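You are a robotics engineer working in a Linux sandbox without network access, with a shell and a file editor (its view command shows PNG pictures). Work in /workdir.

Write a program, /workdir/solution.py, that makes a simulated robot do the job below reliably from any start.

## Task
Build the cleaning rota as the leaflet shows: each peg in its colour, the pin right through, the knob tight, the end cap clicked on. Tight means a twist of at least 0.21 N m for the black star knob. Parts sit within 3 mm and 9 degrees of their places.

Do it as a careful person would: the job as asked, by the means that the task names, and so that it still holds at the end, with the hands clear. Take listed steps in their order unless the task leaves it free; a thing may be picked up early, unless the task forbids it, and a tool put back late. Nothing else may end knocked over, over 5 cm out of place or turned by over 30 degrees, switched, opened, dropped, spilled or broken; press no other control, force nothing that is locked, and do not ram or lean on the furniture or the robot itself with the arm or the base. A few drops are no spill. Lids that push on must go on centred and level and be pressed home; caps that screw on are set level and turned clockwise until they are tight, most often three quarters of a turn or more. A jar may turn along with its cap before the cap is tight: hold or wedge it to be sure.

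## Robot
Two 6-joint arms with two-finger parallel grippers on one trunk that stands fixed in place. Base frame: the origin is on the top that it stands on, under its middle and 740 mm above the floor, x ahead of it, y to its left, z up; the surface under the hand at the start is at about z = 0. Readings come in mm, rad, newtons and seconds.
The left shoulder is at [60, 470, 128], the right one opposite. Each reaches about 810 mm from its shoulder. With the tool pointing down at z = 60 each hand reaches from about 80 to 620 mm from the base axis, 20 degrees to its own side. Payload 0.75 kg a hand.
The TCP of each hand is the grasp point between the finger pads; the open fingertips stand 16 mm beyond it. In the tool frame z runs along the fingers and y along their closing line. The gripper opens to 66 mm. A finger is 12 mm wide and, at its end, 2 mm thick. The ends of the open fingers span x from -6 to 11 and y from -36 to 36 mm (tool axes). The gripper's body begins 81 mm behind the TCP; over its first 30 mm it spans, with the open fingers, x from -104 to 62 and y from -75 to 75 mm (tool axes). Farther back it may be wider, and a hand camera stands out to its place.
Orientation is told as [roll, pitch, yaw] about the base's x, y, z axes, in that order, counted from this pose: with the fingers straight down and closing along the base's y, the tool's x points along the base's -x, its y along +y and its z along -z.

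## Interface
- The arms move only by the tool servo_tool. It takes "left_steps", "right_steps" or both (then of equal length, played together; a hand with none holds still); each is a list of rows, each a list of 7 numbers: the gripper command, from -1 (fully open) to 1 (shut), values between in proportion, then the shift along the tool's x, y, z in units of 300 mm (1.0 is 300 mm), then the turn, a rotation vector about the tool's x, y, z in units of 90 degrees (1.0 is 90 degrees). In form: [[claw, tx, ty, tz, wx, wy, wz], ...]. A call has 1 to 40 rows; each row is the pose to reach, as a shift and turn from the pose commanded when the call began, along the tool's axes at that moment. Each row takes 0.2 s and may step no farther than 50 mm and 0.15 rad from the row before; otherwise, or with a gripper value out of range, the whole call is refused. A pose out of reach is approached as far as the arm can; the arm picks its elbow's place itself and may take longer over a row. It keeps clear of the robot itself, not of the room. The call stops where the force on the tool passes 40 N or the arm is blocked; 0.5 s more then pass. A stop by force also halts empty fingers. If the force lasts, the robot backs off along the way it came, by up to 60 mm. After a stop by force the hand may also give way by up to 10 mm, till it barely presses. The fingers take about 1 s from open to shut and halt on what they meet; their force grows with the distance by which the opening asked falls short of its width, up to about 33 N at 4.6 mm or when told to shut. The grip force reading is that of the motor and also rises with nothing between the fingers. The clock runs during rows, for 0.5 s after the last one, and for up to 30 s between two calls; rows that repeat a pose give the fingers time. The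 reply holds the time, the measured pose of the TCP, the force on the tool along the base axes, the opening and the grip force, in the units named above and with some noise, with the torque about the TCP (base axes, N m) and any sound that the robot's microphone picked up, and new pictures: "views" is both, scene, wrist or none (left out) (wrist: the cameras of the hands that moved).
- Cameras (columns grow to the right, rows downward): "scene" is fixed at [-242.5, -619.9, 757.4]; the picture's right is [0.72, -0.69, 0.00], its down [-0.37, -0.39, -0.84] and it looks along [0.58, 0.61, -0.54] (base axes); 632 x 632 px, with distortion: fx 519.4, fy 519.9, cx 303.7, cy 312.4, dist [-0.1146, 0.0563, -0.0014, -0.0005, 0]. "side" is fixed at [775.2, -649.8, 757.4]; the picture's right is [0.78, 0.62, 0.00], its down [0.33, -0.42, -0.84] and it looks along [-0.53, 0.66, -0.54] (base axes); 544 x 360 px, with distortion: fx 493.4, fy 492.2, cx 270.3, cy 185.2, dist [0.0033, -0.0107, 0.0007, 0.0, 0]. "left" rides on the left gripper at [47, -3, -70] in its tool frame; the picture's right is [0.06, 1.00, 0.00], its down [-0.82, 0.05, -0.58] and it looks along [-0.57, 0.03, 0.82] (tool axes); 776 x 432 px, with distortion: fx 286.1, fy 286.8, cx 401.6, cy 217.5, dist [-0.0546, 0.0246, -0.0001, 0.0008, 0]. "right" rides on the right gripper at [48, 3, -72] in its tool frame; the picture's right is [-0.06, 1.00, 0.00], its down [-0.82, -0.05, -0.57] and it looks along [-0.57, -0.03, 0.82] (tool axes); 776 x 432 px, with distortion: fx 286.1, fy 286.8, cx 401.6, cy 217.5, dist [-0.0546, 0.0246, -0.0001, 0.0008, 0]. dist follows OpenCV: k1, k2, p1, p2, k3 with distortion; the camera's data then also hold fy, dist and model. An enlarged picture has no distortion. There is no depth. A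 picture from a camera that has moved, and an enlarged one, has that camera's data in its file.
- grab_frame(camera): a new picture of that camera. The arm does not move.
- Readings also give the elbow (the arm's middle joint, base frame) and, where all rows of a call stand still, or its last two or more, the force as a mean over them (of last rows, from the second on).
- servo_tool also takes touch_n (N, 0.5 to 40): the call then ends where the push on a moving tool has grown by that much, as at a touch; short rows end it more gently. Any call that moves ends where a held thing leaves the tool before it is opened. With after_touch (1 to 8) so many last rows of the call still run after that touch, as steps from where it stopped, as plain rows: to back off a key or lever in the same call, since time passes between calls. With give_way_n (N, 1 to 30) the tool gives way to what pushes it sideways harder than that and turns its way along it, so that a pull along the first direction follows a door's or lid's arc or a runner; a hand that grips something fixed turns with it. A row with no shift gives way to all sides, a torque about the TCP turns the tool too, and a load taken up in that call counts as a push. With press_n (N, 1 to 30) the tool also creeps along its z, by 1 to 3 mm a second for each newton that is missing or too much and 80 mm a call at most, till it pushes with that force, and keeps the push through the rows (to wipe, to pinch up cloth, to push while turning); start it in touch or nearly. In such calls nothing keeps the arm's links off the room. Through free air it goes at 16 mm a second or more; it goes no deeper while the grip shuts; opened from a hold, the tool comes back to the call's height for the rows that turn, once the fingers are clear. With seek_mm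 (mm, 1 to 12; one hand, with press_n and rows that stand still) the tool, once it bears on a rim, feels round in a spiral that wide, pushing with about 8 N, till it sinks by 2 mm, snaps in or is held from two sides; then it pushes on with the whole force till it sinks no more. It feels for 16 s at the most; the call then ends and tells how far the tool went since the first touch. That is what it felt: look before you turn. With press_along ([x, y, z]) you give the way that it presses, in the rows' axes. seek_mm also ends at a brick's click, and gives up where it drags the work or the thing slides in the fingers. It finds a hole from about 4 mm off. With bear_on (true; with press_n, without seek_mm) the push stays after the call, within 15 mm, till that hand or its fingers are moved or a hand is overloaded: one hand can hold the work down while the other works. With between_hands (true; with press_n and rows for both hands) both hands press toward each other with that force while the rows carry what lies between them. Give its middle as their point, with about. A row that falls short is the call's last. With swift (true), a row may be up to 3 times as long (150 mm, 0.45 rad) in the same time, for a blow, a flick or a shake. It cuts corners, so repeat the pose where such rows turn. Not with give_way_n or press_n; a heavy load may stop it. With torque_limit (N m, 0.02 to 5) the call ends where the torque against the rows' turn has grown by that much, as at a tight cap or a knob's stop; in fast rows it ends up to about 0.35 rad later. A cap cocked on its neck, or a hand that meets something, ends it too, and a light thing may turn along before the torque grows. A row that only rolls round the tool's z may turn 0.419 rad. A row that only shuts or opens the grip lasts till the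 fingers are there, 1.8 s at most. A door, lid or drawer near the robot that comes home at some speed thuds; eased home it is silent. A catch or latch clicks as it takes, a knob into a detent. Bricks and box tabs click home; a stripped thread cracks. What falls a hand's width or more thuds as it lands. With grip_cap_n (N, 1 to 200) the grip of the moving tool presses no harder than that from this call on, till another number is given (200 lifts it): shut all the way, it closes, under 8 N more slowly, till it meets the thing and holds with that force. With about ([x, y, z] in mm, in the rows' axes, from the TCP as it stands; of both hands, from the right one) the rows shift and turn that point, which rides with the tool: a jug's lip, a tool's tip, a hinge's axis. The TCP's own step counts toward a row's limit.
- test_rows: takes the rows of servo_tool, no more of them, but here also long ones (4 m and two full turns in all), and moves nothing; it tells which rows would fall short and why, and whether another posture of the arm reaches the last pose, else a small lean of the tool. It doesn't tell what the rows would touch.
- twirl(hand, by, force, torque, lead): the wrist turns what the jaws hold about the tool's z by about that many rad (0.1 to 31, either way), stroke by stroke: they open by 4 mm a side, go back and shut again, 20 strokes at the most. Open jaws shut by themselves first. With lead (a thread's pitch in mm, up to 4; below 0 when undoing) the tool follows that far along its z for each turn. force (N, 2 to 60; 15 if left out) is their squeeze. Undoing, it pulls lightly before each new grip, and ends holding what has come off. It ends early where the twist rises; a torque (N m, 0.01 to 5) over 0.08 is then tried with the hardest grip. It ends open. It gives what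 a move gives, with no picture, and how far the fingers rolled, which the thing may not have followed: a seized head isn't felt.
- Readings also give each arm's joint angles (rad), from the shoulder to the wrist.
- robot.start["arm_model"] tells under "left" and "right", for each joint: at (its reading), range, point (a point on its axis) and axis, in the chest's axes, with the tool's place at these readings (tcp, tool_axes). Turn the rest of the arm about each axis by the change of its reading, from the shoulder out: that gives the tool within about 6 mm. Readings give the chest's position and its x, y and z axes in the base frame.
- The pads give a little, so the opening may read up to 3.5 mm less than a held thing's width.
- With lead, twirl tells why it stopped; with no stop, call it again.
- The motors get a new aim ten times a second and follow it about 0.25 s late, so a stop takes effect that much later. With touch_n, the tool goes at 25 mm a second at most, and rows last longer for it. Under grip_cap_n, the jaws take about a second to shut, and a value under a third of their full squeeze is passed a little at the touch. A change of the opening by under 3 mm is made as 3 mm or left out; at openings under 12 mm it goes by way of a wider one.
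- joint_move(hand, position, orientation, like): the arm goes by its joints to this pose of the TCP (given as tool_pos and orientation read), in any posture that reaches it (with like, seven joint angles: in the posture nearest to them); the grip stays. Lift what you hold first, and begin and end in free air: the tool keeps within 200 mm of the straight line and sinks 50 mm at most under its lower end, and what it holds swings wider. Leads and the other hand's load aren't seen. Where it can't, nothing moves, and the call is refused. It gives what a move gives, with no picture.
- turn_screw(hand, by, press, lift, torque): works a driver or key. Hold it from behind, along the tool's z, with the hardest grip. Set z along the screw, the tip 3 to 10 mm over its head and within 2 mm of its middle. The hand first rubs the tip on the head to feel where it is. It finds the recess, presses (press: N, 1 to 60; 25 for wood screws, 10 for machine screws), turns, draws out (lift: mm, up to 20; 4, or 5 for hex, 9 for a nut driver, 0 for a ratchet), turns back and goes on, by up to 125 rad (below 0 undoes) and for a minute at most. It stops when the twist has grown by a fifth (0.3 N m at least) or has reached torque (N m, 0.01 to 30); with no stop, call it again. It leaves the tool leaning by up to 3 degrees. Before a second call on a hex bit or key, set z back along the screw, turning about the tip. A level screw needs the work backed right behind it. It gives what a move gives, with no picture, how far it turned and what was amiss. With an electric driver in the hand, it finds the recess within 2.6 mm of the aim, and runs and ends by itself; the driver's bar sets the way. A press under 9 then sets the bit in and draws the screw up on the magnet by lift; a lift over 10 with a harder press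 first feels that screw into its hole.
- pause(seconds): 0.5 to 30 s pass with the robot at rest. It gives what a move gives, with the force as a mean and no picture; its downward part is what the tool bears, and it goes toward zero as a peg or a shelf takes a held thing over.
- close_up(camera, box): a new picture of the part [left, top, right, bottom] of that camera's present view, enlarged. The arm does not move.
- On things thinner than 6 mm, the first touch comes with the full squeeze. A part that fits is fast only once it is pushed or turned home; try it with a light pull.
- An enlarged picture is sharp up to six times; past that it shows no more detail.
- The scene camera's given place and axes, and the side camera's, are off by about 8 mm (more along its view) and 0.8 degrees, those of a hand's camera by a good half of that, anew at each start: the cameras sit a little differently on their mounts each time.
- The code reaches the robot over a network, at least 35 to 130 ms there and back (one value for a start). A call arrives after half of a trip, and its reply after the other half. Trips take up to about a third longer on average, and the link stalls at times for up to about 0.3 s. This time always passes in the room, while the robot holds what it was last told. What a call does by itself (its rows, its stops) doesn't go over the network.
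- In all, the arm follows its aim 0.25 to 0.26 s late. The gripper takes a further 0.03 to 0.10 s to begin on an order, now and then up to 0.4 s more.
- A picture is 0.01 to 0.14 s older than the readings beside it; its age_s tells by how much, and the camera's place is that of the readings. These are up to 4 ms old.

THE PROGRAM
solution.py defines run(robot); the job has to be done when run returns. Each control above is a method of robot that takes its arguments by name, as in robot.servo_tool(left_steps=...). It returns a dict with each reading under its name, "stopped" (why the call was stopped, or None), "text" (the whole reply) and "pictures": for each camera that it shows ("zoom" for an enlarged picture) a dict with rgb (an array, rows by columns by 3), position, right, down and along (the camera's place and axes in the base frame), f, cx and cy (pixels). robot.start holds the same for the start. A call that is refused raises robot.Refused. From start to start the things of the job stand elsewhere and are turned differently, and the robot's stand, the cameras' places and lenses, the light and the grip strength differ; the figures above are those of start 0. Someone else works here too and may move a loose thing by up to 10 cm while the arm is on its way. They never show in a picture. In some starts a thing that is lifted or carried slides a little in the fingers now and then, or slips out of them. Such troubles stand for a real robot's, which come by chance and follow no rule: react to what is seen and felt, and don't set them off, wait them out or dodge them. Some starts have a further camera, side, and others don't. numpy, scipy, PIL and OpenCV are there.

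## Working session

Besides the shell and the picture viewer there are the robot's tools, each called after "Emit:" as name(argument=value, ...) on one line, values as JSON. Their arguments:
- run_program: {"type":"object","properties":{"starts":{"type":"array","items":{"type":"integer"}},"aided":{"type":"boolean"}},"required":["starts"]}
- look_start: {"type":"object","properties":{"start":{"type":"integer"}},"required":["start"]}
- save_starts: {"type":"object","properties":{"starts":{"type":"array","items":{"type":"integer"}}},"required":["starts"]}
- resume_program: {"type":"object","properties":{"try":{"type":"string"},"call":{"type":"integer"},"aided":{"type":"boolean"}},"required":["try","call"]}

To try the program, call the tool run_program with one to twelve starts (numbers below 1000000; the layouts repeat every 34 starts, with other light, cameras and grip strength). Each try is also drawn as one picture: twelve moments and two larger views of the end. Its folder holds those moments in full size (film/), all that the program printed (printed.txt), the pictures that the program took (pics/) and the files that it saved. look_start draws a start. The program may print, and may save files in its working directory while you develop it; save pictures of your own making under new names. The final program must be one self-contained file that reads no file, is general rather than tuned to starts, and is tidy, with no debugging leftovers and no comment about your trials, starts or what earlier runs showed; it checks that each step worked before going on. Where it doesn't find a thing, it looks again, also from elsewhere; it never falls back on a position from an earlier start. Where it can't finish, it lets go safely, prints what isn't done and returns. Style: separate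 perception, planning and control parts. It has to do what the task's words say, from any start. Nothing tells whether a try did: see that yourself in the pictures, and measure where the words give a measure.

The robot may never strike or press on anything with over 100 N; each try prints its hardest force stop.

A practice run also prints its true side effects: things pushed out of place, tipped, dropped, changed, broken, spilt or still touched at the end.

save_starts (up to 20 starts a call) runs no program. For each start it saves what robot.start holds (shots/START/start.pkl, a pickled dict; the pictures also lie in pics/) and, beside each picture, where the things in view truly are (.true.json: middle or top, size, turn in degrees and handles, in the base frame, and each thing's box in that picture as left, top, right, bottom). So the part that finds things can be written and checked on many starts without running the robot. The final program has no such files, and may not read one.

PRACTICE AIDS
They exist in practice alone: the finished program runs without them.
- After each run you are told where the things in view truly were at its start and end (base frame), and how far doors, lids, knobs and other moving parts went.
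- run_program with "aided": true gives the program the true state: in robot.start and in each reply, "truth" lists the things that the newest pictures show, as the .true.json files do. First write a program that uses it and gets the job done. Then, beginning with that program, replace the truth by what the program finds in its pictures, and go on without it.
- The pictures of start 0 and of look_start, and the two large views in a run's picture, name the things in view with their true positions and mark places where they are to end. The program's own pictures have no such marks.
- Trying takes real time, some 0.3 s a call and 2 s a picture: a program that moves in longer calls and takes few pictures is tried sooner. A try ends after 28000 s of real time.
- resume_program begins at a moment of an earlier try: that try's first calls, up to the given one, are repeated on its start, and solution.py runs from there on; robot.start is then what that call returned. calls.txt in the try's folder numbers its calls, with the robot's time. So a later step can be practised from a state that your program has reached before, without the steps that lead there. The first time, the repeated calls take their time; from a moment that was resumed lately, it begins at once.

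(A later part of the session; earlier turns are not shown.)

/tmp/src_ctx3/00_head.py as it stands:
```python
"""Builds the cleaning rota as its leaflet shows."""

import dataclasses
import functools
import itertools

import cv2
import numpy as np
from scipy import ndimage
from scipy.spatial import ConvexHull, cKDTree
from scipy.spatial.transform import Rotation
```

```bash
cd /workdir && cat src/50_scene.py src/45_votes.py
```

```text
class Scene:
    """What is known of the things on the table."""

    def __init__(self, parts, shoulders):
        self.board, self.parts = Part("board", BOARD, play=(1.5, 1.5, 0.7, 0.1, 0.1, 1)), parts
        self.named = {thing.name: thing for thing in [self.board, *parts]}
        self.holders = [Part("rack", RACK), Part("stand", STAND), Part("block", BLOCK)]
        self.trunk = [Thing(Shape([lathed([(48, 0), (48, 70)]), lathed([(32, 0), (32, 900)])]))]
        self.trunk += [Thing(Shape([lathed([(108, 0), (108, 25)], None, at)])) for at in shoulders]
        self.clutter = []
        self.forget()

    def forget(self):
        """Drops what was known of everything but the board and what is built on it."""
        self.fixed, self.bare, self.tidy = self.trunk[:], np.zeros(Votes.SIZE[:2]), np.ones(Votes.SIZE[:2])
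        for thing in self.holders + self.parts:
            if not thing.built:
                thing.place = None

    def things(self, *left_out):
        return [thing for thing in [self.board, *self.holders, *self.parts, *self.fixed]
                if thing.place is not None and thing not in left_out]

    def obstacles(self, *left_out):
        return self.things(*left_out) + self.clutter

    def goal(self, part, host="board"):
        """The built place of a part, reckoned from the board or from another part."""
        return self.named[host].place @ pose(np.subtract(part.goal, self.named[host].goal))

    def lane(self, part, height):
        """The pose that a part has to have at some height above its built place."""
        if part.shape is PIN:
            return self.pin_lane(part, height)
        # A pointer that is let go snug against the post does not droop.
        snug = 1.4 * unit(LOCK) * (part.shape is POINTER and height < 3)
        return self.goal(part, part.host) @ pose(height * UP + snug)

    def pin_lane(self, pin, height):
        """The pin leans with a drooping pointer, which would otherwise clamp it, and on its way
        down it draws the holes of the pointer, the disc and the socket into line."""
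        socket, disc, pointer = (inverse(self.board.place) @ self.named[name].place @ pose(LOCK + 4 * UP)
                                 for name in pin.guides)
        bearing = np.interp(height, [8, 14, 23, 30], [heading(hole[:3, 3]) for hole in (socket, disc, disc, pointer)])
        lean, z = np.clip(pointer[2, 1] - 0.12, 0, LEAN[0]), pin.goal[2] + height
        radius = length(pointer[:2, 3]) + lean * (z - pointer[2, 3])
        return self.board.place @ pose(rot(2, bearing) @ [radius, 0, z], rot(0, lean))

    def is_home(self, part, place):
        """Whether a part at this place sits in or on what takes it."""
        off = inverse(self.goal(part, part.host)) @ place
        *aside, above = apply(off, part.shape.middle) - part.shape.middle
        return (np.hypot(*aside) < 3 + 4 * part.captive and -3 < above < 3 + part.drop * part.captive
                and off[2, 2] > 0.95 and (not part.yaws or abs(off[0, 0]) > 0.95))

    def move(self, thing, place):
        for part in self.parts:
            if part.built and thing.name in ("board", part.host):
                part.place = place @ inverse(thing.place) @ part.place
        thing.place = place

    def track(self, thing, views, least=0.25, screens=(), close_up=None):
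        """Corrects the place of a thing from new views, unless it is hidden in them.
        Returns False if they show that it is not there."""
        screens = [*screens, *neighbours(thing, self.things(thing))]
        if thing.built or thing is self.board:
            spread, frame, wider = np.array(thing.play), thing.place, 3
        else:
            turn = 3 if thing.yaws or abs(thing.place[2, 2]) < 0.9 else 0
            spread, frame, wider = np.array([2, 2, 0.2, 0, 0, turn]), None, [3, 3, 1, 0, 0, 3]
        near, far = (Fit(thing.shape, thing.place, views, spread * scale, frame, screens).search().refine()
                     for scale in (1, wider))
        fit = far if far.score > near.score + 0.08 and far.seen > 0.5 * near.seen else near
        TRACE("  track", thing.name, "FAR" * (fit is far), fit, fit.twist * fit.spread * [1, 1, 1, 57, 57, 57])  # DEV
        if fit.seen > 0.05 and fit.score > least:
            self.move(thing, (fit.refine(close_up) if close_up else fit).place)
            if close_up: TRACE("   zoom", fit, fit.twist * fit.spread * [1, 1, 1, 57, 57, 57])  # DEV
            return True
        return fit.seen < 0.1

    def confirm(self, part, views):
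        """Whether the views show a part in its built place."""
        return self.track(part, views, 0.15 if part.captive else 0.25) and self.is_home(part, part.place)

    def review(self, views):
        """Follows the built parts, and takes back those that have not stayed in their places. Returns these."""
        astray = [part for part in self.parts
                  if part.built and not self.confirm(part, views) and not (part.captive and part.done)]
        for part in astray:
            part.built = part.done = False
        return astray

    def grounds(self, part, others):
        """Maps of the height of what a part may rest on, each with how likely that is."""
        table, tops = self.bare.copy(), np.full_like(self.bare, np.nan)
        for thing in others:
            if thing.shape in (BOARD, DISC, RACK):
                corners = apply(thing.place, thing.shape.solids[0].corners)
                tops[Votes.footprint([corners])] = corners[:, 2].max()
        table[tops > 0] = np.nan
        return [(table, 1.0), (tops, 0.7)] if part in self.parts else [(table, 1.0)]

    def seats(self, part):
        """The places that holders and the board have for a part."""
        seats = [holder.place @ pose(seat) for holder in self.holders
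                 if holder.place is not None and holder.name == part.holder for seat in SEATS[holder.name]]
        return seats + [self.goal(part)] if part.handled else seats

    def sightings(self, part, votes, others):
        """Fits of the part at its likeliest places."""
        top, guesses, fits = part.shape.solids[-1], [], []
        for (ground, odds), posture in itertools.product(self.grounds(part, others), part.postures):
            vacant = [guess for guess in votes.guesses(part.shape, posture, ground)
                      if is_vacant(Thing(part.shape, guess[1]), others)]
            guesses += [(odds * merit * 0.85 ** rank, odds, place) for rank, (merit, place) in enumerate(vacant)]
        guesses.sort(key=lambda guess: -guess[0])
        guesses = [guess[1:] for guess in guesses[:8] if guess[0] > 0.45 * guesses[0][0]]
        guesses += [(1.25, place) for place in self.seats(part)
                    if not part.is_peg or votes.read(votes.share(top.paint), apply(place, top.corners.mean(0))) > 0.1]
        if part.place is not None:
            guesses.append((1.0, part.place))
        for odds, place in guesses:
            fit = Fit(part.shape, place, votes.views, [2.5, 2.5, 0.4, 0, 0, 250 / part.shape.radius],
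                      screens=neighbours(Thing(part.shape, place), others)).search(200).refine()
            middle = apply(fit.place, part.shape.middle)
            if 0.3 < place[2, 2] < 0.95 and clearance(set(others) - set(self.fixed), apply(place, top.corners)).min() > 6:
                odds /= 2       # it would lean on nothing
            fit.score *= odds * min(votes.read(self.tidy, middle) / 0.85, 1) * 0.6 ** part.doubts(middle)
            fits.append(fit)
        return fits

    def find(self, parts, votes, least):
        """Gives each place to the part that matches it best."""
        fits = [(part, fit) for part in parts for fit in self.sightings(part, votes, self.things())]
        self.fits = fits  # DEV
        for part, fit in sorted(fits, key=lambda pair: -pair[1].score):
            home = part.handled and self.is_home(part, fit.place)
            if part.place is None and fit.score > least and (home or is_vacant(fit, self.things())):
                part.place, part.built = fit.place, home
                part.score = fit.score  # DEV

    def find_board(self, votes):
        fits = [fit for fit in self.sightings(self.board, votes, self.fixed) if fit.score > 0.3]
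        if not fits:
            raise Setback("the board is not to be seen")
        self.move(self.board, max(fits, key=lambda fit: fit.score).place)

    def take_stock(self, votes):
        """Finds all that is not built yet, and whatever else stands on the table."""
        rack, stand, block = self.holders
        loose = [part for part in self.parts if not part.built]
        self.forget()
        self.find([rack] + [part for part in loose if part.shape is DISC], votes, 0.3)
        self.map_leaflets(votes)
        stand.shape = STAND_WITH_PLATE
        self.find([stand], votes, 0.25)
        stand.shape = STAND
        self.find([block], votes, 0.3)
        self.bare[ndimage.binary_dilation(self.covered(votes, 36), iterations=2)] = np.nan
        self.tidy = ndimage.uniform_filter(1.0 * ((votes.share("table")[..., 0] > 0.15) | self.footprints(6)), 25)
        self.find([part for part in loose if part.shape is not DISC], votes, 0.2)
        self.map_clutter(votes)
        plate = self.named["plate"]
        if plate in loose and plate.place is not None and plate.place[0, 1] < 0:
            plate.place = plate.place @ pose(rotation=rot(2, np.pi))

    def footprints(self, margin):
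        covered = Votes.footprint([apply(thing.place, thing.shape.corners) for thing in self.things()])
        return ndimage.binary_dilation(covered, np.ones((3, 3)), int(margin / Votes.CELL[0]))

    def covered(self, votes, width):
        """Where unknown things of at least this width hide the table."""
        cells = int(width / Votes.CELL[0])
        return ndimage.binary_opening((votes.heights() > 0) & ~self.footprints(6), np.ones((cells, cells)))

    def map_leaflets(self, votes):
        """Whatever covers the table broadly up to its far edge is taken as a sheet leaning away."""
        broad = self.covered(votes, 51)
        spots = votes.spots(0)
        far = spots[:, 0, 0] < 660
        behind = np.cumprod(broad[far][::-1], 0)[::-1]
        patches, count = ndimage.label(behind * ~behind[spots[far, 0, 0] < 430].any(0))
        for patch in range(1, count + 1):
            foot = rim_of(spots[far][patches == patch], 2)
            self.fixed.append(Thing(Shape([Solid(np.vstack([foot, foot + [173, 0, 300]]))])))
        self.bare[Votes.footprint([thing.shape.corners for thing in self.fixed])] = np.nan

    def map_clutter(self, votes):
        heights, spots = votes.heights(), votes.spots(0)
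        patches = ndimage.label(ndimage.binary_opening((heights > 6) & ~self.footprints(6), np.ones((3, 3))))[0]
        strange = np.isin(patches, patches[~self.footprints(21)]) & (patches > 0) & (spots[..., 0] > 0)
        tiles = (patches * 1e4 + spots[..., :2] // 120 @ [100, 1])[strange]
        self.clutter = [Thing(Shape([prism(rim_of(spots[strange][tiles == tile], 2),
                                           np.percentile(heights[strange][tiles == tile], 80))]))
                        for tile in np.unique(tiles)]


def rim_of(spots, margin):
    """A coarse convex outline round some spots on the table."""
    grown = (spots[:, None] + oblong(-margin, margin, -margin, margin, 0)).reshape(-1, 3)
    rim = cv2.approxPolyDP(cv2.convexHull(grown[:, :2].astype(np.float32)), 1.5, True)[:, 0]
    return np.c_[rim, np.zeros(len(rim))]


def is_vacant(thing, others):
    return clearance(others, apply(thing.place, thing.shape.solids[-1].corners.mean(0)), 5.0) > 2.5


def neighbours(thing, others):
    return [other for other in others
            if length(other.middle - thing.middle) < other.shape.radius + thing.shape.radius + 85]


def track_load(load, view, close_up=None):
    """Corrects where a held thing sits in the tool's frame. Returns False if it has clearly slid."""
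    def fit(spread):
        return Fit(load.shape, view.tool @ load.place, [view], spread, view.tool @ pose(PAD), lenient=True)

    steady = fit([0.7, 0.3, 0.6, 0.5, 1.2, 0.5]).refine()
    slid = fit([3, 0.3, 3, 0.5, 8, 4 if load.shape is DISC else 0.5]).search().refine()
    best = slid if slid.score > steady.score + 0.1 + 0.005 * slid.twist @ slid.twist else steady
    TRACE("  held", steady, steady.twist * steady.spread * [1, 1, 1, 57, 57, 57], "SLID" if best is slid else "or", slid, slid.twist * slid.spread * [1, 1, 1, 57, 57, 57])  # DEV
    if close_up: TRACE("   zoom", copy.copy(best).refine(close_up), (copy.copy(best).refine(close_up).twist - best.twist) * best.spread * [1, 1, 1, 57, 57, 57])  # DEV
    load.place = inverse(view.tool) @ (best.refine(close_up) if close_up else best).place
    return best is steady

LEAN = [0.045]  # DEV

# ======================================================================================
# Perception: searching the table
# ======================================================================================

class Votes:
    """For each cell of the space just above the table, how many views see each paint there."""

    CORNER, CELL, SIZE = np.array([-120.0, -510.0, 0.0]), np.array([3.0, 3.0, 4.0]), (290, 470, 16)

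    def __init__(self, views):
        self.views, self.counts = views, np.zeros((PAINTS.index("cream"), *self.SIZE), np.uint8)
        for view in views:
            labels = np.where(view.free, view.labels + 1, 0).astype(np.uint8)
            lens = np.vstack([np.c_[np.diag(view.focal), view.centre], UP]) @ view.camera[:3, :3].T
            near = length(self.spots(0) - view.eye) < 1.9 * view.eye[2]
            for level in range(self.SIZE[2]):
                corner = self.CORNER + level * self.CELL * UP - view.eye
                mapping = lens @ np.c_[np.diag(self.CELL)[:, [1, 0]], corner]
                seen = near * cv2.warpPerspective(labels, mapping, self.SIZE[1::-1],
                                                  flags=cv2.INTER_NEAREST | cv2.WARP_INVERSE_MAP)
                cells = np.nonzero(seen)
                self.counts[(seen[cells] - 1, *cells, level)] += 1
        self.total, self.shares = self.counts.sum(0, np.uint8), {}

    def spots(self, z):
        return np.dstack([*np.indices(self.SIZE[:2]), np.zeros(self.SIZE[:2])]) * self.CELL + self.CORNER + z * UP

    def share(self, paint):
        if paint not in self.shares:
            votes = sum(weight * count for weight, count in zip(LIKENESS[PAINTS.index(paint)], self.counts) if weight)
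            self.shares[paint] = (votes / (self.total + np.float32(0.7))).astype(np.float16)
        return self.shares[paint]

    def heights(self):
        """How high things may stand, given that no view sees the table through them."""
        return self.CELL[2] * np.cumprod((self.share("table") < 0.15) & (self.total > 0), 2, np.uint8).sum(2)

    @classmethod
    def cells(cls, points):
        return np.rint((points - cls.CORNER) / cls.CELL).astype(int)

    def read(self, field, point):
        """The value that a map of the table, or of the space above it, has nearest to a point."""
        return field[tuple(self.cells(point).clip(0, np.subtract(self.SIZE, 1))[:field.ndim])]

    @classmethod
    def footprint(cls, pieces):
        mask = np.zeros(cls.SIZE[:2], np.uint8)
        for corners in pieces:
            cv2.fillConvexPoly(mask, cv2.convexHull(cls.cells(corners)[:, 1::-1].astype(np.int32)), 1)
        return mask > 0

    def guesses(self, shape, posture, ground):
        """The likeliest places of a shape in a posture, best first, as (merit, place). The ground
        gives the height of what it may rest on, and is NaN where it cannot be."""
        inset = max(2.5, shape.radius / 20)
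        points, tangents, paints = shape.rims(posture, lambda spots: spots[:, :2] * [1, -1], 2.5 * inset)
        points, inward, paints = (a[~PLAIN[paints]] for a in (points, unit(np.cross(UP, tangents)), paints))
        main = np.bincount(paints).argmax()
        spots = self.blots(PAINTS[main], points[paints == main], ground)
        even = np.ptp(length(points[paints == main, :2])) < 1 and shape.radius < 50
        yaws = np.linspace(0, 2 * np.pi, 1 if even else int(3 * shape.radius / inset), endpoint=False)
        merits, strides = np.zeros((len(spots), len(yaws)), np.float32), np.array(self.total.strides)
        starts = (self.cells(spots) @ strides)[:, None]
        for sign, step in ((1, inset), (-1, -1.6 * inset)):
            for probe, paint in zip(points + step * inward, paints):
                reach = self.cells(rot(2, yaws) @ probe + self.CORNER) @ strides
                merits += sign / len(points) * self.share(PAINTS[paint]).take(starts + reach, mode="clip")
        found = []
        while len(found) < 4 and merits.max(initial=0) > 0.05:
            spot, turn = np.unravel_index(merits.argmax(), merits.shape)
            found.append((merits[spot, turn], pose(spots[spot], rot(2, yaws[turn])) @ posture))
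            merits[np.outer(length(spots - spots[spot]) < shape.radius, np.cos(yaws - yaws[turn]) > -0.5)] = 0
        return found

    def blots(self, paint, rim, ground):
        """The spots on the ground over which the paint gathers in about the size of a rim."""
        spots, size = self.spots(np.nan_to_num(ground)[..., None]), length(rim[:, :2]).mean()
        level = self.cells(spots + rim[:, 2].mean() * UP)[..., 2:].clip(0, self.SIZE[2] - 1)
        blot = np.take_along_axis(self.share(paint), level, 2)[..., 0].astype(np.float32) * (ground >= 0)
        blot = ndimage.uniform_filter(ndimage.maximum_filter(blot, 3), int(size / 2)) * (ground >= 0)
        hopeful = (blot > 0.2) & (blot > 0.8 * ndimage.maximum_filter(blot, int(size / 2)))
        return spots[ndimage.binary_dilation(hopeful, iterations=2) & (ground >= 0)]
```

```bash
cd /workdir && cat src/00_head.py src/10_geometry.py src/20_parts.py src/25_kit.py
```

```text
"""Builds the cleaning rota as its leaflet shows."""

import contextlib
import copy  # DEV
import dataclasses
import functools
import itertools

import cv2
import numpy as np
from scipy import ndimage
from scipy.spatial import ConvexHull, cKDTree
from scipy.spatial.transform import Rotation


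class Setback(Exception):
    """A step did not go as it should."""


# ======================================================================================
# Geometry and kinematics (lengths in mm, angles in rad, poses as 4 x 4 matrices)
# ======================================================================================

UP = np.array([0.0, 0.0, 1.0])
TOOL_DOWN = np.diag([-1.0, 1.0, -1.0])


def unit(v):
    v = np.asarray(v, float)
    return v / np.maximum(length(v)[..., None], 1e-12)


def length(v):
    return np.sqrt(np.einsum("...i,...i", v, v))


def wrap(angle):
    return (angle + np.pi) % (2 * np.pi) - np.pi


def heading(v):
    return np.arctan2(v[..., 1], v[..., 0])


def rot(axis, angle):
    """Rotation matrices about a coordinate axis (0, 1 or 2)."""
    angle = np.asarray(angle, float)
    i, j = (axis + 1) % 3, (axis + 2) % 3
    m = np.zeros(angle.shape + (3, 3))
    m[..., axis, axis] = 1
    m[..., i, i] = m[..., j, j] = np.cos(angle)
    m[..., j, i] = np.sin(angle)
    m[..., i, j] = -m[..., j, i]
    return m


def rot_of(vector):
    return cv2.Rodrigues(np.asarray(vector, float))[0]


def vector_of(rotation):
    return Rotation.from_matrix(rotation).as_rotvec()


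def angle_of(cosine):
    return np.arccos(np.clip(cosine, -1, 1))


def pose(position=(0, 0, 0), rotation=np.eye(3)):
    position, rotation = np.asarray(position, float), np.asarray(rotation, float)
    m = np.zeros(np.broadcast_shapes(position.shape[:-1], rotation.shape[:-2]) + (4, 4))
    m[..., :3, :3], m[..., :3, 3], m[..., 3, 3] = rotation, position, 1
    return m


def inverse(p):
    back = np.swapaxes(p[..., :3, :3], -1, -2)
    return pose(-(back @ p[..., :3, 3:])[..., 0], back)


def trued(p):
    """The pose without the rounding errors that pile up in products."""
    return pose(p[:3, 3], rot_of(vector_of(p[:3, :3])))


def apply(p, points):
    return np.asarray(points, float) @ p[:3, :3].T + p[:3, 3]


def shifted(p, shift):
    return pose(p[..., :3, 3] + shift, p[..., :3, :3])


def turned(p, rotation, about):
    """Pose p after a rotation about a point, both given in p's parent frame."""
    return pose(about - rotation @ about, rotation) @ p


class Chain:
    """Closed-form kinematics of one arm: waist, shoulder, elbow and a spherical wrist."""

    JOINTS = [0, 1, 3, 4, 5, 6]

    def __init__(self, model, chest):
        at, limits, point, axis = (np.array(model[key])[self.JOINTS]
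                                   for key in ("at", "range", "point", "axis"))
        upper, fore, hand = point[2] - point[1], point[4] - point[2], model["tcp"] - point[4]
        self.sign = np.sign([axis[0, 2], 1, 1, axis[3] @ fore, 1, axis[5] @ hand])
        self.low, self.high = np.sort(limits * self.sign[:, None]).T
        self.shoulder = point[1] + np.round(chest)
        self.upper, self.fore, self.hand = length(upper), length(fore), length(hand)
        self.bend = np.arctan2(upper @ np.cross(axis[1], UP), upper[2]) - at[1]

    def skeleton(self, q):
        """Elbow, wrist, the six joint axes and the tool's pose."""
        q = np.moveaxis(np.asarray(q, float), -1, 0)
        waist = rot(2, q[0])
        elbow = self.shoulder + self.upper * (waist @ rot(1, q[1] + self.bend))[..., 2]
        fore = waist @ rot(1, q[1] + q[2] - np.pi / 2) @ rot(0, q[3])
        wrist = elbow + self.fore * fore[..., 0]
        tool = fore @ rot(1, q[4] + np.pi / 2) @ rot(2, q[5])
        axes = np.stack([waist[..., 2], waist[..., 1], waist[..., 1],
                         fore[..., 0], fore[..., 1], tool[..., 2]], -2)
        return elbow, wrist, axes, pose(wrist + self.hand * tool[..., 2], tool)

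    def forward(self, q):
        return self.skeleton(q)[3]

    def stretch(self, q):
        """The distance from shoulder to wrist, as a share of the greatest."""
        return abs(self.upper + self.fore * np.exp(1j * (q[..., 2] - self.bend))) / (self.upper + self.fore)

    def jacobian(self, q, point=(0, 0, 0)):
        """Shift of a point of the tool (rows 0-2) and turn of the tool (rows 3-5) per joint."""
        elbow, wrist, axes, tool = self.skeleton(q)
        pivots = np.array([self.shoulder, self.shoulder, elbow, wrist, wrist, wrist])
        return np.vstack([np.cross(axes, apply(tool, point) - pivots).T, axes.T])

    def load(self, q):
        """Rough torque of the arm's own weight about each joint, in N m."""
        elbow, wrist, axes, tool = self.skeleton(q)
        hand = wrist + 100 * tool[..., :3, 2] - 15 * tool[..., :3, 0]
        at_wrist = 0.96 * (hand - wrist)
        at_elbow = at_wrist + 1.42 * (wrist - elbow)
        at_shoulder = at_elbow + 2.25 * (elbow - self.shoulder)
        moments = np.stack([at_shoulder] * 2 + [at_elbow] + [at_wrist] * 3, -2)
        return 9.81e-3 * (np.cross(moments, -UP) * axes).sum(-1)

    def solve(self, tool):
        """Joint angles with the elbow up and the wrist bent forward; NaN where out of reach."""
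        reach = tool[..., :3, 3] - self.hand * tool[..., :3, 2] - self.shoulder
        far = length(reach)
        with np.errstate(invalid="ignore"):
            lift = np.arccos((self.upper ** 2 + far ** 2 - self.fore ** 2) / (2 * self.upper * far))
            drop = np.arccos((self.fore ** 2 + far ** 2 - self.upper ** 2) / (2 * self.fore * far))
        waist, slope = heading(reach), np.arccos(reach[..., 2] / far)
        fore = rot(2, waist) @ rot(1, slope + drop - np.pi / 2)
        m = np.swapaxes(fore, -1, -2) @ tool[..., :3, :3]
        shoulder = slope - lift - self.bend
        return np.stack([waist, shoulder, slope + drop - shoulder,
                         np.arctan2(m[..., 1, 2], -m[..., 2, 2]),
                         angle_of(m[..., 0, 2]),
                         np.arctan2(m[..., 0, 1], -m[..., 0, 0])], -1)

    def read(self, angles, position, orientation):
        """Joint angles, sharpened with the tool's pose, which is reported more finely."""
        q = np.array(angles)[self.JOINTS] * self.sign
        tool = self.forward(q)
        rotation = Rotation.from_euler("xyz", orientation).as_matrix() @ TOOL_DOWN
        miss = np.r_[position - tool[:3, 3], vector_of(rotation @ tool[:3, :3].T), np.zeros(6)]
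        noise = np.repeat([0.12, 7e-4, 6e-4, 6e-4], 3)
        rows = np.vstack([self.jacobian(q), np.eye(6)]) / noise[:, None]
        return q + np.linalg.lstsq(rows, miss / noise, rcond=None)[0]



# ======================================================================================
# The kit: shapes in their built attitude, with the origin at the foot of the axis
# ======================================================================================

class Solid:
    """A convex piece of a shape. Only painted pieces are looked for in pictures."""

    def __init__(self, corners, paint=None):
        self.hull, self.paint = ConvexHull(corners), paint
        self.corners = self.hull.points[self.hull.vertices]
        self.planes = np.unique(self.hull.equations.round(5), axis=0).T.astype(np.float32)

    def beyond(self, points):
        return points @ self.planes[:3] + self.planes[3]

    def hides(self, eye, points, margin):
        """Whether the piece, grown by the margin, lies between the eye and each point."""
        here, there = self.beyond(points) - margin, self.beyond(eye) - margin
        crossing = here / (here - there + 1e-9)
        return (np.where(here >= there, crossing, 0).max(1, initial=0)
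                < np.where(here < there, crossing, 1).min(1, initial=1))

    def skin(self, spacing):
        """Points all over the surface."""
        points = []
        for face in self.hull.points[self.hull.simplices]:
            a, b, c = np.roll(face, 1 - length(face - np.roll(face, -1, 0)).argmin(), 0)
            side = np.linspace(b, c, int(2 * length(c - b) / spacing) + 2)
            points.append(np.linspace(side, a, int(2 * length(side - a).max() / spacing) + 2).reshape(-1, 3))
        points = np.vstack([self.corners] + points)
        return points[np.unique(points // spacing, axis=0, return_index=True)[1]]


class Shape:
    """Convex pieces, and marks on them: anticlockwise loops, each with the paint inside it."""

    def __init__(self, solids, marks=(), spacing=3.0):
        self.solids, self.marks, self.spacing = solids, list(marks), spacing
        self.corners = np.vstack([solid.corners for solid in solids])
        self.middle = (self.corners.min(0) + self.corners.max(0)) / 2
        self.radius = length(self.corners - self.middle).max()
        self.height = self.corners[:, 2].max()

    def skin(self):
        return np.vstack([solid.skin(self.spacing) for solid in self.solids])

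    def rims(self, place, project, spacing):
        """Points, directions and paints along the marks and round the painted pieces as seen."""
        loops = [(apply(place, loop), paint) for loop, paint in self.marks]
        for solid in self.solids:
            if solid.paint:
                corners = apply(place, solid.corners)
                rim = cv2.convexHull(project(corners).astype(np.float32), None, True, False)
                loops.append((corners[rim[:, 0]], solid.paint))
        found = []
        for loop, paint in loops:
            sides = np.diff(loop, axis=0, append=loop[:1])
            run = np.r_[0, np.cumsum(length(sides))]
            count = int(min(max(run[-1] / spacing, 8), 120))
            share, side = np.modf(np.interp((np.arange(count) + 0.5) / count * run[-1], run, range(len(run))))
            side = side.astype(int)
            found.append((loop[side] + share[:, None] * sides[side], sides[side], [PAINTS.index(paint)] * count))
        return map(np.concatenate, zip(*found))

    def resting(self, tilt):
        """The pose in which the shape rests on level ground, tilted by so many degrees."""
        rotation = rot(0, np.radians(tilt))
        return pose(-(rotation @ self.middle) * [1, 1, 0] - (self.corners @ rotation[2]).min() * UP, rotation)

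    def hides(self, place, eye, points, margin):
        """Whether the shape, at this place, lies between the eye and each point."""
        middle = apply(place, self.middle) - eye
        hidden = middle @ middle - (unit(points - eye) @ middle) ** 2 < (self.radius + 2) ** 2
        if hidden.any():
            eye, points = ((spot - place[:3, 3]) @ place[:3, :3] for spot in (eye, points[hidden]))
            hidden[hidden] = np.any([solid.hides(eye, points, margin) for solid in self.solids], 0)
        return hidden


class Thing:
    def __init__(self, shape, place=np.eye(4)):
        self.shape, self.place = shape, place

    @property
    def middle(self):
        return apply(self.place, self.shape.middle)


def clearance(things, points, limit=60.0):
    """How far each point stays from the nearest of the things, up to a limit; negative inside."""
    flat = points.reshape(-1, 3)
    gaps, low, high = np.full(len(flat), limit), flat.min(0, initial=1e9), flat.max(0, initial=-1e9)
    for thing in things:
        corners = apply(thing.place, thing.shape.corners)
        first, last = corners.min(0) - limit, corners.max(0) + limit
        if (first < high).all() and (last > low).all():
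            near = np.flatnonzero(flat[:, 2] < last[2])
            for axis in (1, 0):
                near = near[abs(flat[near, axis] - (first + last)[axis] / 2) < (last - first)[axis] / 2]
            local = apply(inverse(thing.place), flat[near]).astype(np.float32)
            gaps[near] = np.min([gaps[near]] + [solid.beyond(local).max(1) for solid in thing.shape.solids], 0)
    return gaps.reshape(points.shape[:-1])


def circle(radius, z, at=(0, 0)):
    angles = np.linspace(0, 2 * np.pi, 8 * int(2.5 + radius / 8), endpoint=False)
    return rot(2, angles) @ [radius, 0, 0] + [at[0], at[1], z]


def oblong(x0, x1, y0, y1, z):
    return np.array([[x0, y0, z], [x1, y0, z], [x1, y1, z], [x0, y1, z]], float)


def lathed(profile, paint=None, at=(0, 0)):
    return Solid(np.vstack([circle(radius, z, at) for radius, z in profile]), paint)


def prism(foot, height, paint=None):
    return Solid(np.vstack([foot, foot + height * UP]), paint)


COLOURS = ["red", "orange", "yellow", "green", "blue", "purple", "black", "white"]
BOARD_TOP, DISC_TOP, POST_TOP, RACK_TOP, BLOCK_TOP = 18.0, 12.0, 110.0, 22.0, 30.0
LOCK = np.array([0.0, -33.0, 0.0])
SLOT = np.array([0.0, 123.0, BOARD_TOP])
SLOT_DEPTH = 10.0
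RINGS = rot(2, np.radians(67.5 - 45 * np.arange(8))) @ [58.0, 0.0, 0.0]
RACK_HOLES = np.array([(x, y, 6.0) for x in (-69, -23, 23, 69) for y in (-24, 24)])
ARROW = np.array([[11, 13, 0], [-11, 13, 0], [-11, -40, 0], [0, -62, 0], [11, -40, 0]], float)

BOARD = Shape(
    [prism(oblong(-115, 115, -115, 135, 0), BOARD_TOP), lathed([(4, 18), (4, 108), (3, POST_TOP)]),
     lathed([(8.5, 18), (8.5, 25)], "red", LOCK), prism(oblong(-55, 55, -7.2, 7.2, 0) + SLOT, SLOT_DEPTH)],
    [(oblong(-110, 110, -110, 110, BOARD_TOP), "cream")]
    + [(oblong(75, 106, -0.6, 0.6, BOARD_TOP) @ turn, "ink") for turn in rot(2, np.arange(8) * np.pi / 4)])
DISC = Shape(
    [lathed([(78, 0), (78, DISC_TOP)], "wood"), lathed([(15, DISC_TOP), (15, 28)])],
    [(circle(16, DISC_TOP, at), paint) for at, paint in zip(RINGS, COLOURS)]
    + [(circle(8, DISC_TOP, LOCK), "red"), (circle(4.8, 28), "ink")])
SPACER = Shape([lathed([(16, 0), (16, 8)])], [(circle(16, 8), "white"), (circle(4.7, 8), "ink")])
POINTER = Shape([prism(ARROW, 8, "red")], [(circle(4.9, 8), None), (circle(4.9, 8, LOCK), None)])
PIN = Shape([lathed([(3.2, 0), (4, 1), (4, 43)], "steel"), lathed([(7.85, 57), (5.9, 59)], "steel"),
             lathed([(7.85, 43), (7.85, 57)], "steel")], [(circle(5.9, 59), None)])
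COLLAR = Shape([lathed([(9.5, 0), (9.5, 20)], "black")], [(circle(5.4, 20), "ink")])
KNOB = Shape([lathed([(14.6, 0), (14.6, 15)], "black")], [(circle(4.2, 15), "ink")])
CAP = Shape([lathed([(8, 0), (8, 11.4), (5.6, 15.3)], "blue")], [(circle(4.2, 0)[::-1], "ink")])
PLATE = Shape([prism(oblong(-50, 50, -3, 3, 0), 45, "teal")])
PEGS = {paint: Shape([lathed([(4.5, 0), (5.5, 1), (5.5, 16)], "wood"),
                      lathed([(10.5, 16), (10.5, 37), (9, 39)], paint)], [(circle(9, 39), None)])
        for paint in COLOURS}
RACK = Shape([prism(oblong(-90, 90, -45, 45, 0), RACK_TOP, "wood")])
STAND = Shape([prism(oblong(-58, 58, -18, 18, 0), 8, "wood"), prism(oblong(-58, 58, -7.5, 7.5, 8), 10)])
STAND_WITH_PLATE = Shape(STAND.solids + [prism(oblong(-50, 50, -3, 3, 8), 45, "teal")])
BLOCK = Shape([prism(oblong(-20, 20, -20, 20, 0), BLOCK_TOP, "wood")], [(circle(4.6, BLOCK_TOP), "ink")])

# Sections of a finger, in tool axes: z, lowest and highest x, inner and outer y past half the opening.
FINGER = np.array([[16, -3, 7, 0.5, 2.5], [0, -8, 11.5, 0.5, 8], [-25, -18, 17.5, 2.5, 19],
                   [-36, -23, 20, 3.5, 25], [-45, -28, 28, 4, 29], [-58, -28, 28, 5, 29],
                   [-74, -21, 20, 5, 29]])

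PAD = np.array([2.0, 0.0, 11.0])            # between the pads, where small things are held
FINGER_TIP = np.array([2.0, 0.0, 16.0])     # between the middles of the fingers' ends
FINGER_END = np.array([0.0, 0.0, 16.0])     # on the axis of the last joint, level with the fingers' ends


def finger_pieces(opening):
    sections = np.array([[[(x, side * (y + opening / 2), z) for x in (x0, x1) for y in (y0, y1)]
                          for z, x0, x1, y0, y1 in FINGER] for side in (-1, 1)])
    return np.concatenate([sections[:, 1:], sections[:, :-1]], 2).reshape(-1, 8, 3)


SEATS = {"rack": RACK_HOLES, "stand": [8 * UP], "block": [5.5 * UP]}
TIGHT = 0.21            # N m
THREAD = 0.2            # mm that the knob sinks per rad
LOBE = np.pi / 4        # from one grip on the star knob to the next


@dataclasses.dataclass(eq=False)
class Part(Thing):
    name: str
    shape: Shape
    tilts: tuple = (0,)                 # attitudes that it may be found in, in degrees from upright
    holder: str = None                  # the holder that is made for it
    goal: tuple = (0, 0, 0)             # its built place, on the board
    entry: float = 0.0                  # how far above that place it begins to engage
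    drop: float = 0.0                   # how far above that place it is let go
    guides: tuple = ("board",)          # what takes it, and what else it passes through
    width: float = 0.0                  # between the fingers
    hold: tuple = (0, 0, 0)             # the lowest point that the fingertips reach
    pitch: int = 30                     # by how many degrees the fingers may point off its axis
    yaws: tuple = ()                    # the closing directions that suit it, unless it is round
    play: tuple = (0.7, 0.7, 1.5, 1.5, 1.5, 1.5)    # how it may shift and turn (degrees) once it is built
    place: np.ndarray = None
    handled: bool = False               # it has been picked up
    built: bool = False                 # it sits on the board
    done: bool = False                  # and is fastened, if it has to be
    setbacks: int = 0
    refuted: tuple = ()                 # spots where a closer look did not show it

    @property
    def postures(self):
        return [self.shape.resting(tilt) for tilt in self.tilts]

    @property
    def is_peg(self):
        return self.holder == "rack"

    @property
    def host(self):
        return self.guides[0]

    @property
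    def captive(self):
        """Whether it goes in too deep to be jolted out again."""
        return self.entry > 20

    def doubts(self, spot):
        return sum(length(spot - refuted) < 12 for refuted in self.refuted)


def make_parts():
    """The parts in the leaflet's order."""
    pegs = [Part(paint + " peg", PEGS[paint], (0, 90, 180), "rack", ring + 22 * UP, entry=16, drop=0.8,
                 guides=("disc",), width=21, hold=21 * UP, pitch=180) for paint, ring in zip(COLOURS, RINGS)]
    return [
        Part("spacer", SPACER, goal=18 * UP, entry=92, drop=14, width=32, hold=1.2 * UP),
        Part("disc", DISC, goal=26 * UP, entry=84, drop=1, width=29, hold=14 * UP, pitch=15,
             yaws=tuple(np.arange(22.5, 360, 45)), play=(0.8, 0.8, 0.7, 0.2, 0.2, 2.5)),
        Part("pointer", POINTER, goal=54 * UP, entry=56, drop=0.3, width=22, hold=(0, -16, 1.2), yaws=(90, -90),
             play=(0.6, 0.6, 1, 3.5, 1.5, 3.5)),
        Part("pin", PIN, (84.5, 180, 38, 60), "block", LOCK + 19 * UP, entry=43, drop=6,
             guides=("board", "disc", "pointer"), width=16, hold=44.5 * UP, pitch=137),
        *pegs,
        Part("collar", COLLAR, (0, 90), goal=62 * UP, entry=48, drop=4, width=19, hold=4 * UP, pitch=137),
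        Part("knob", KNOB, (0, 90), goal=82 * UP, entry=28, drop=8, width=29, hold=2.5 * UP, pitch=60,
             play=(0.5, 0.5, 3, 1, 1, 0)),
        Part("cap", CAP, (0, 90, 180), goal=101.5 * UP, entry=8.5, drop=1.5, width=16, hold=2 * UP, pitch=143),
        Part("plate", PLATE, (0, 90), "stand", SLOT, entry=SLOT_DEPTH, drop=1,
             width=6, hold=27 * UP, pitch=45, yaws=(0, 180))]
```

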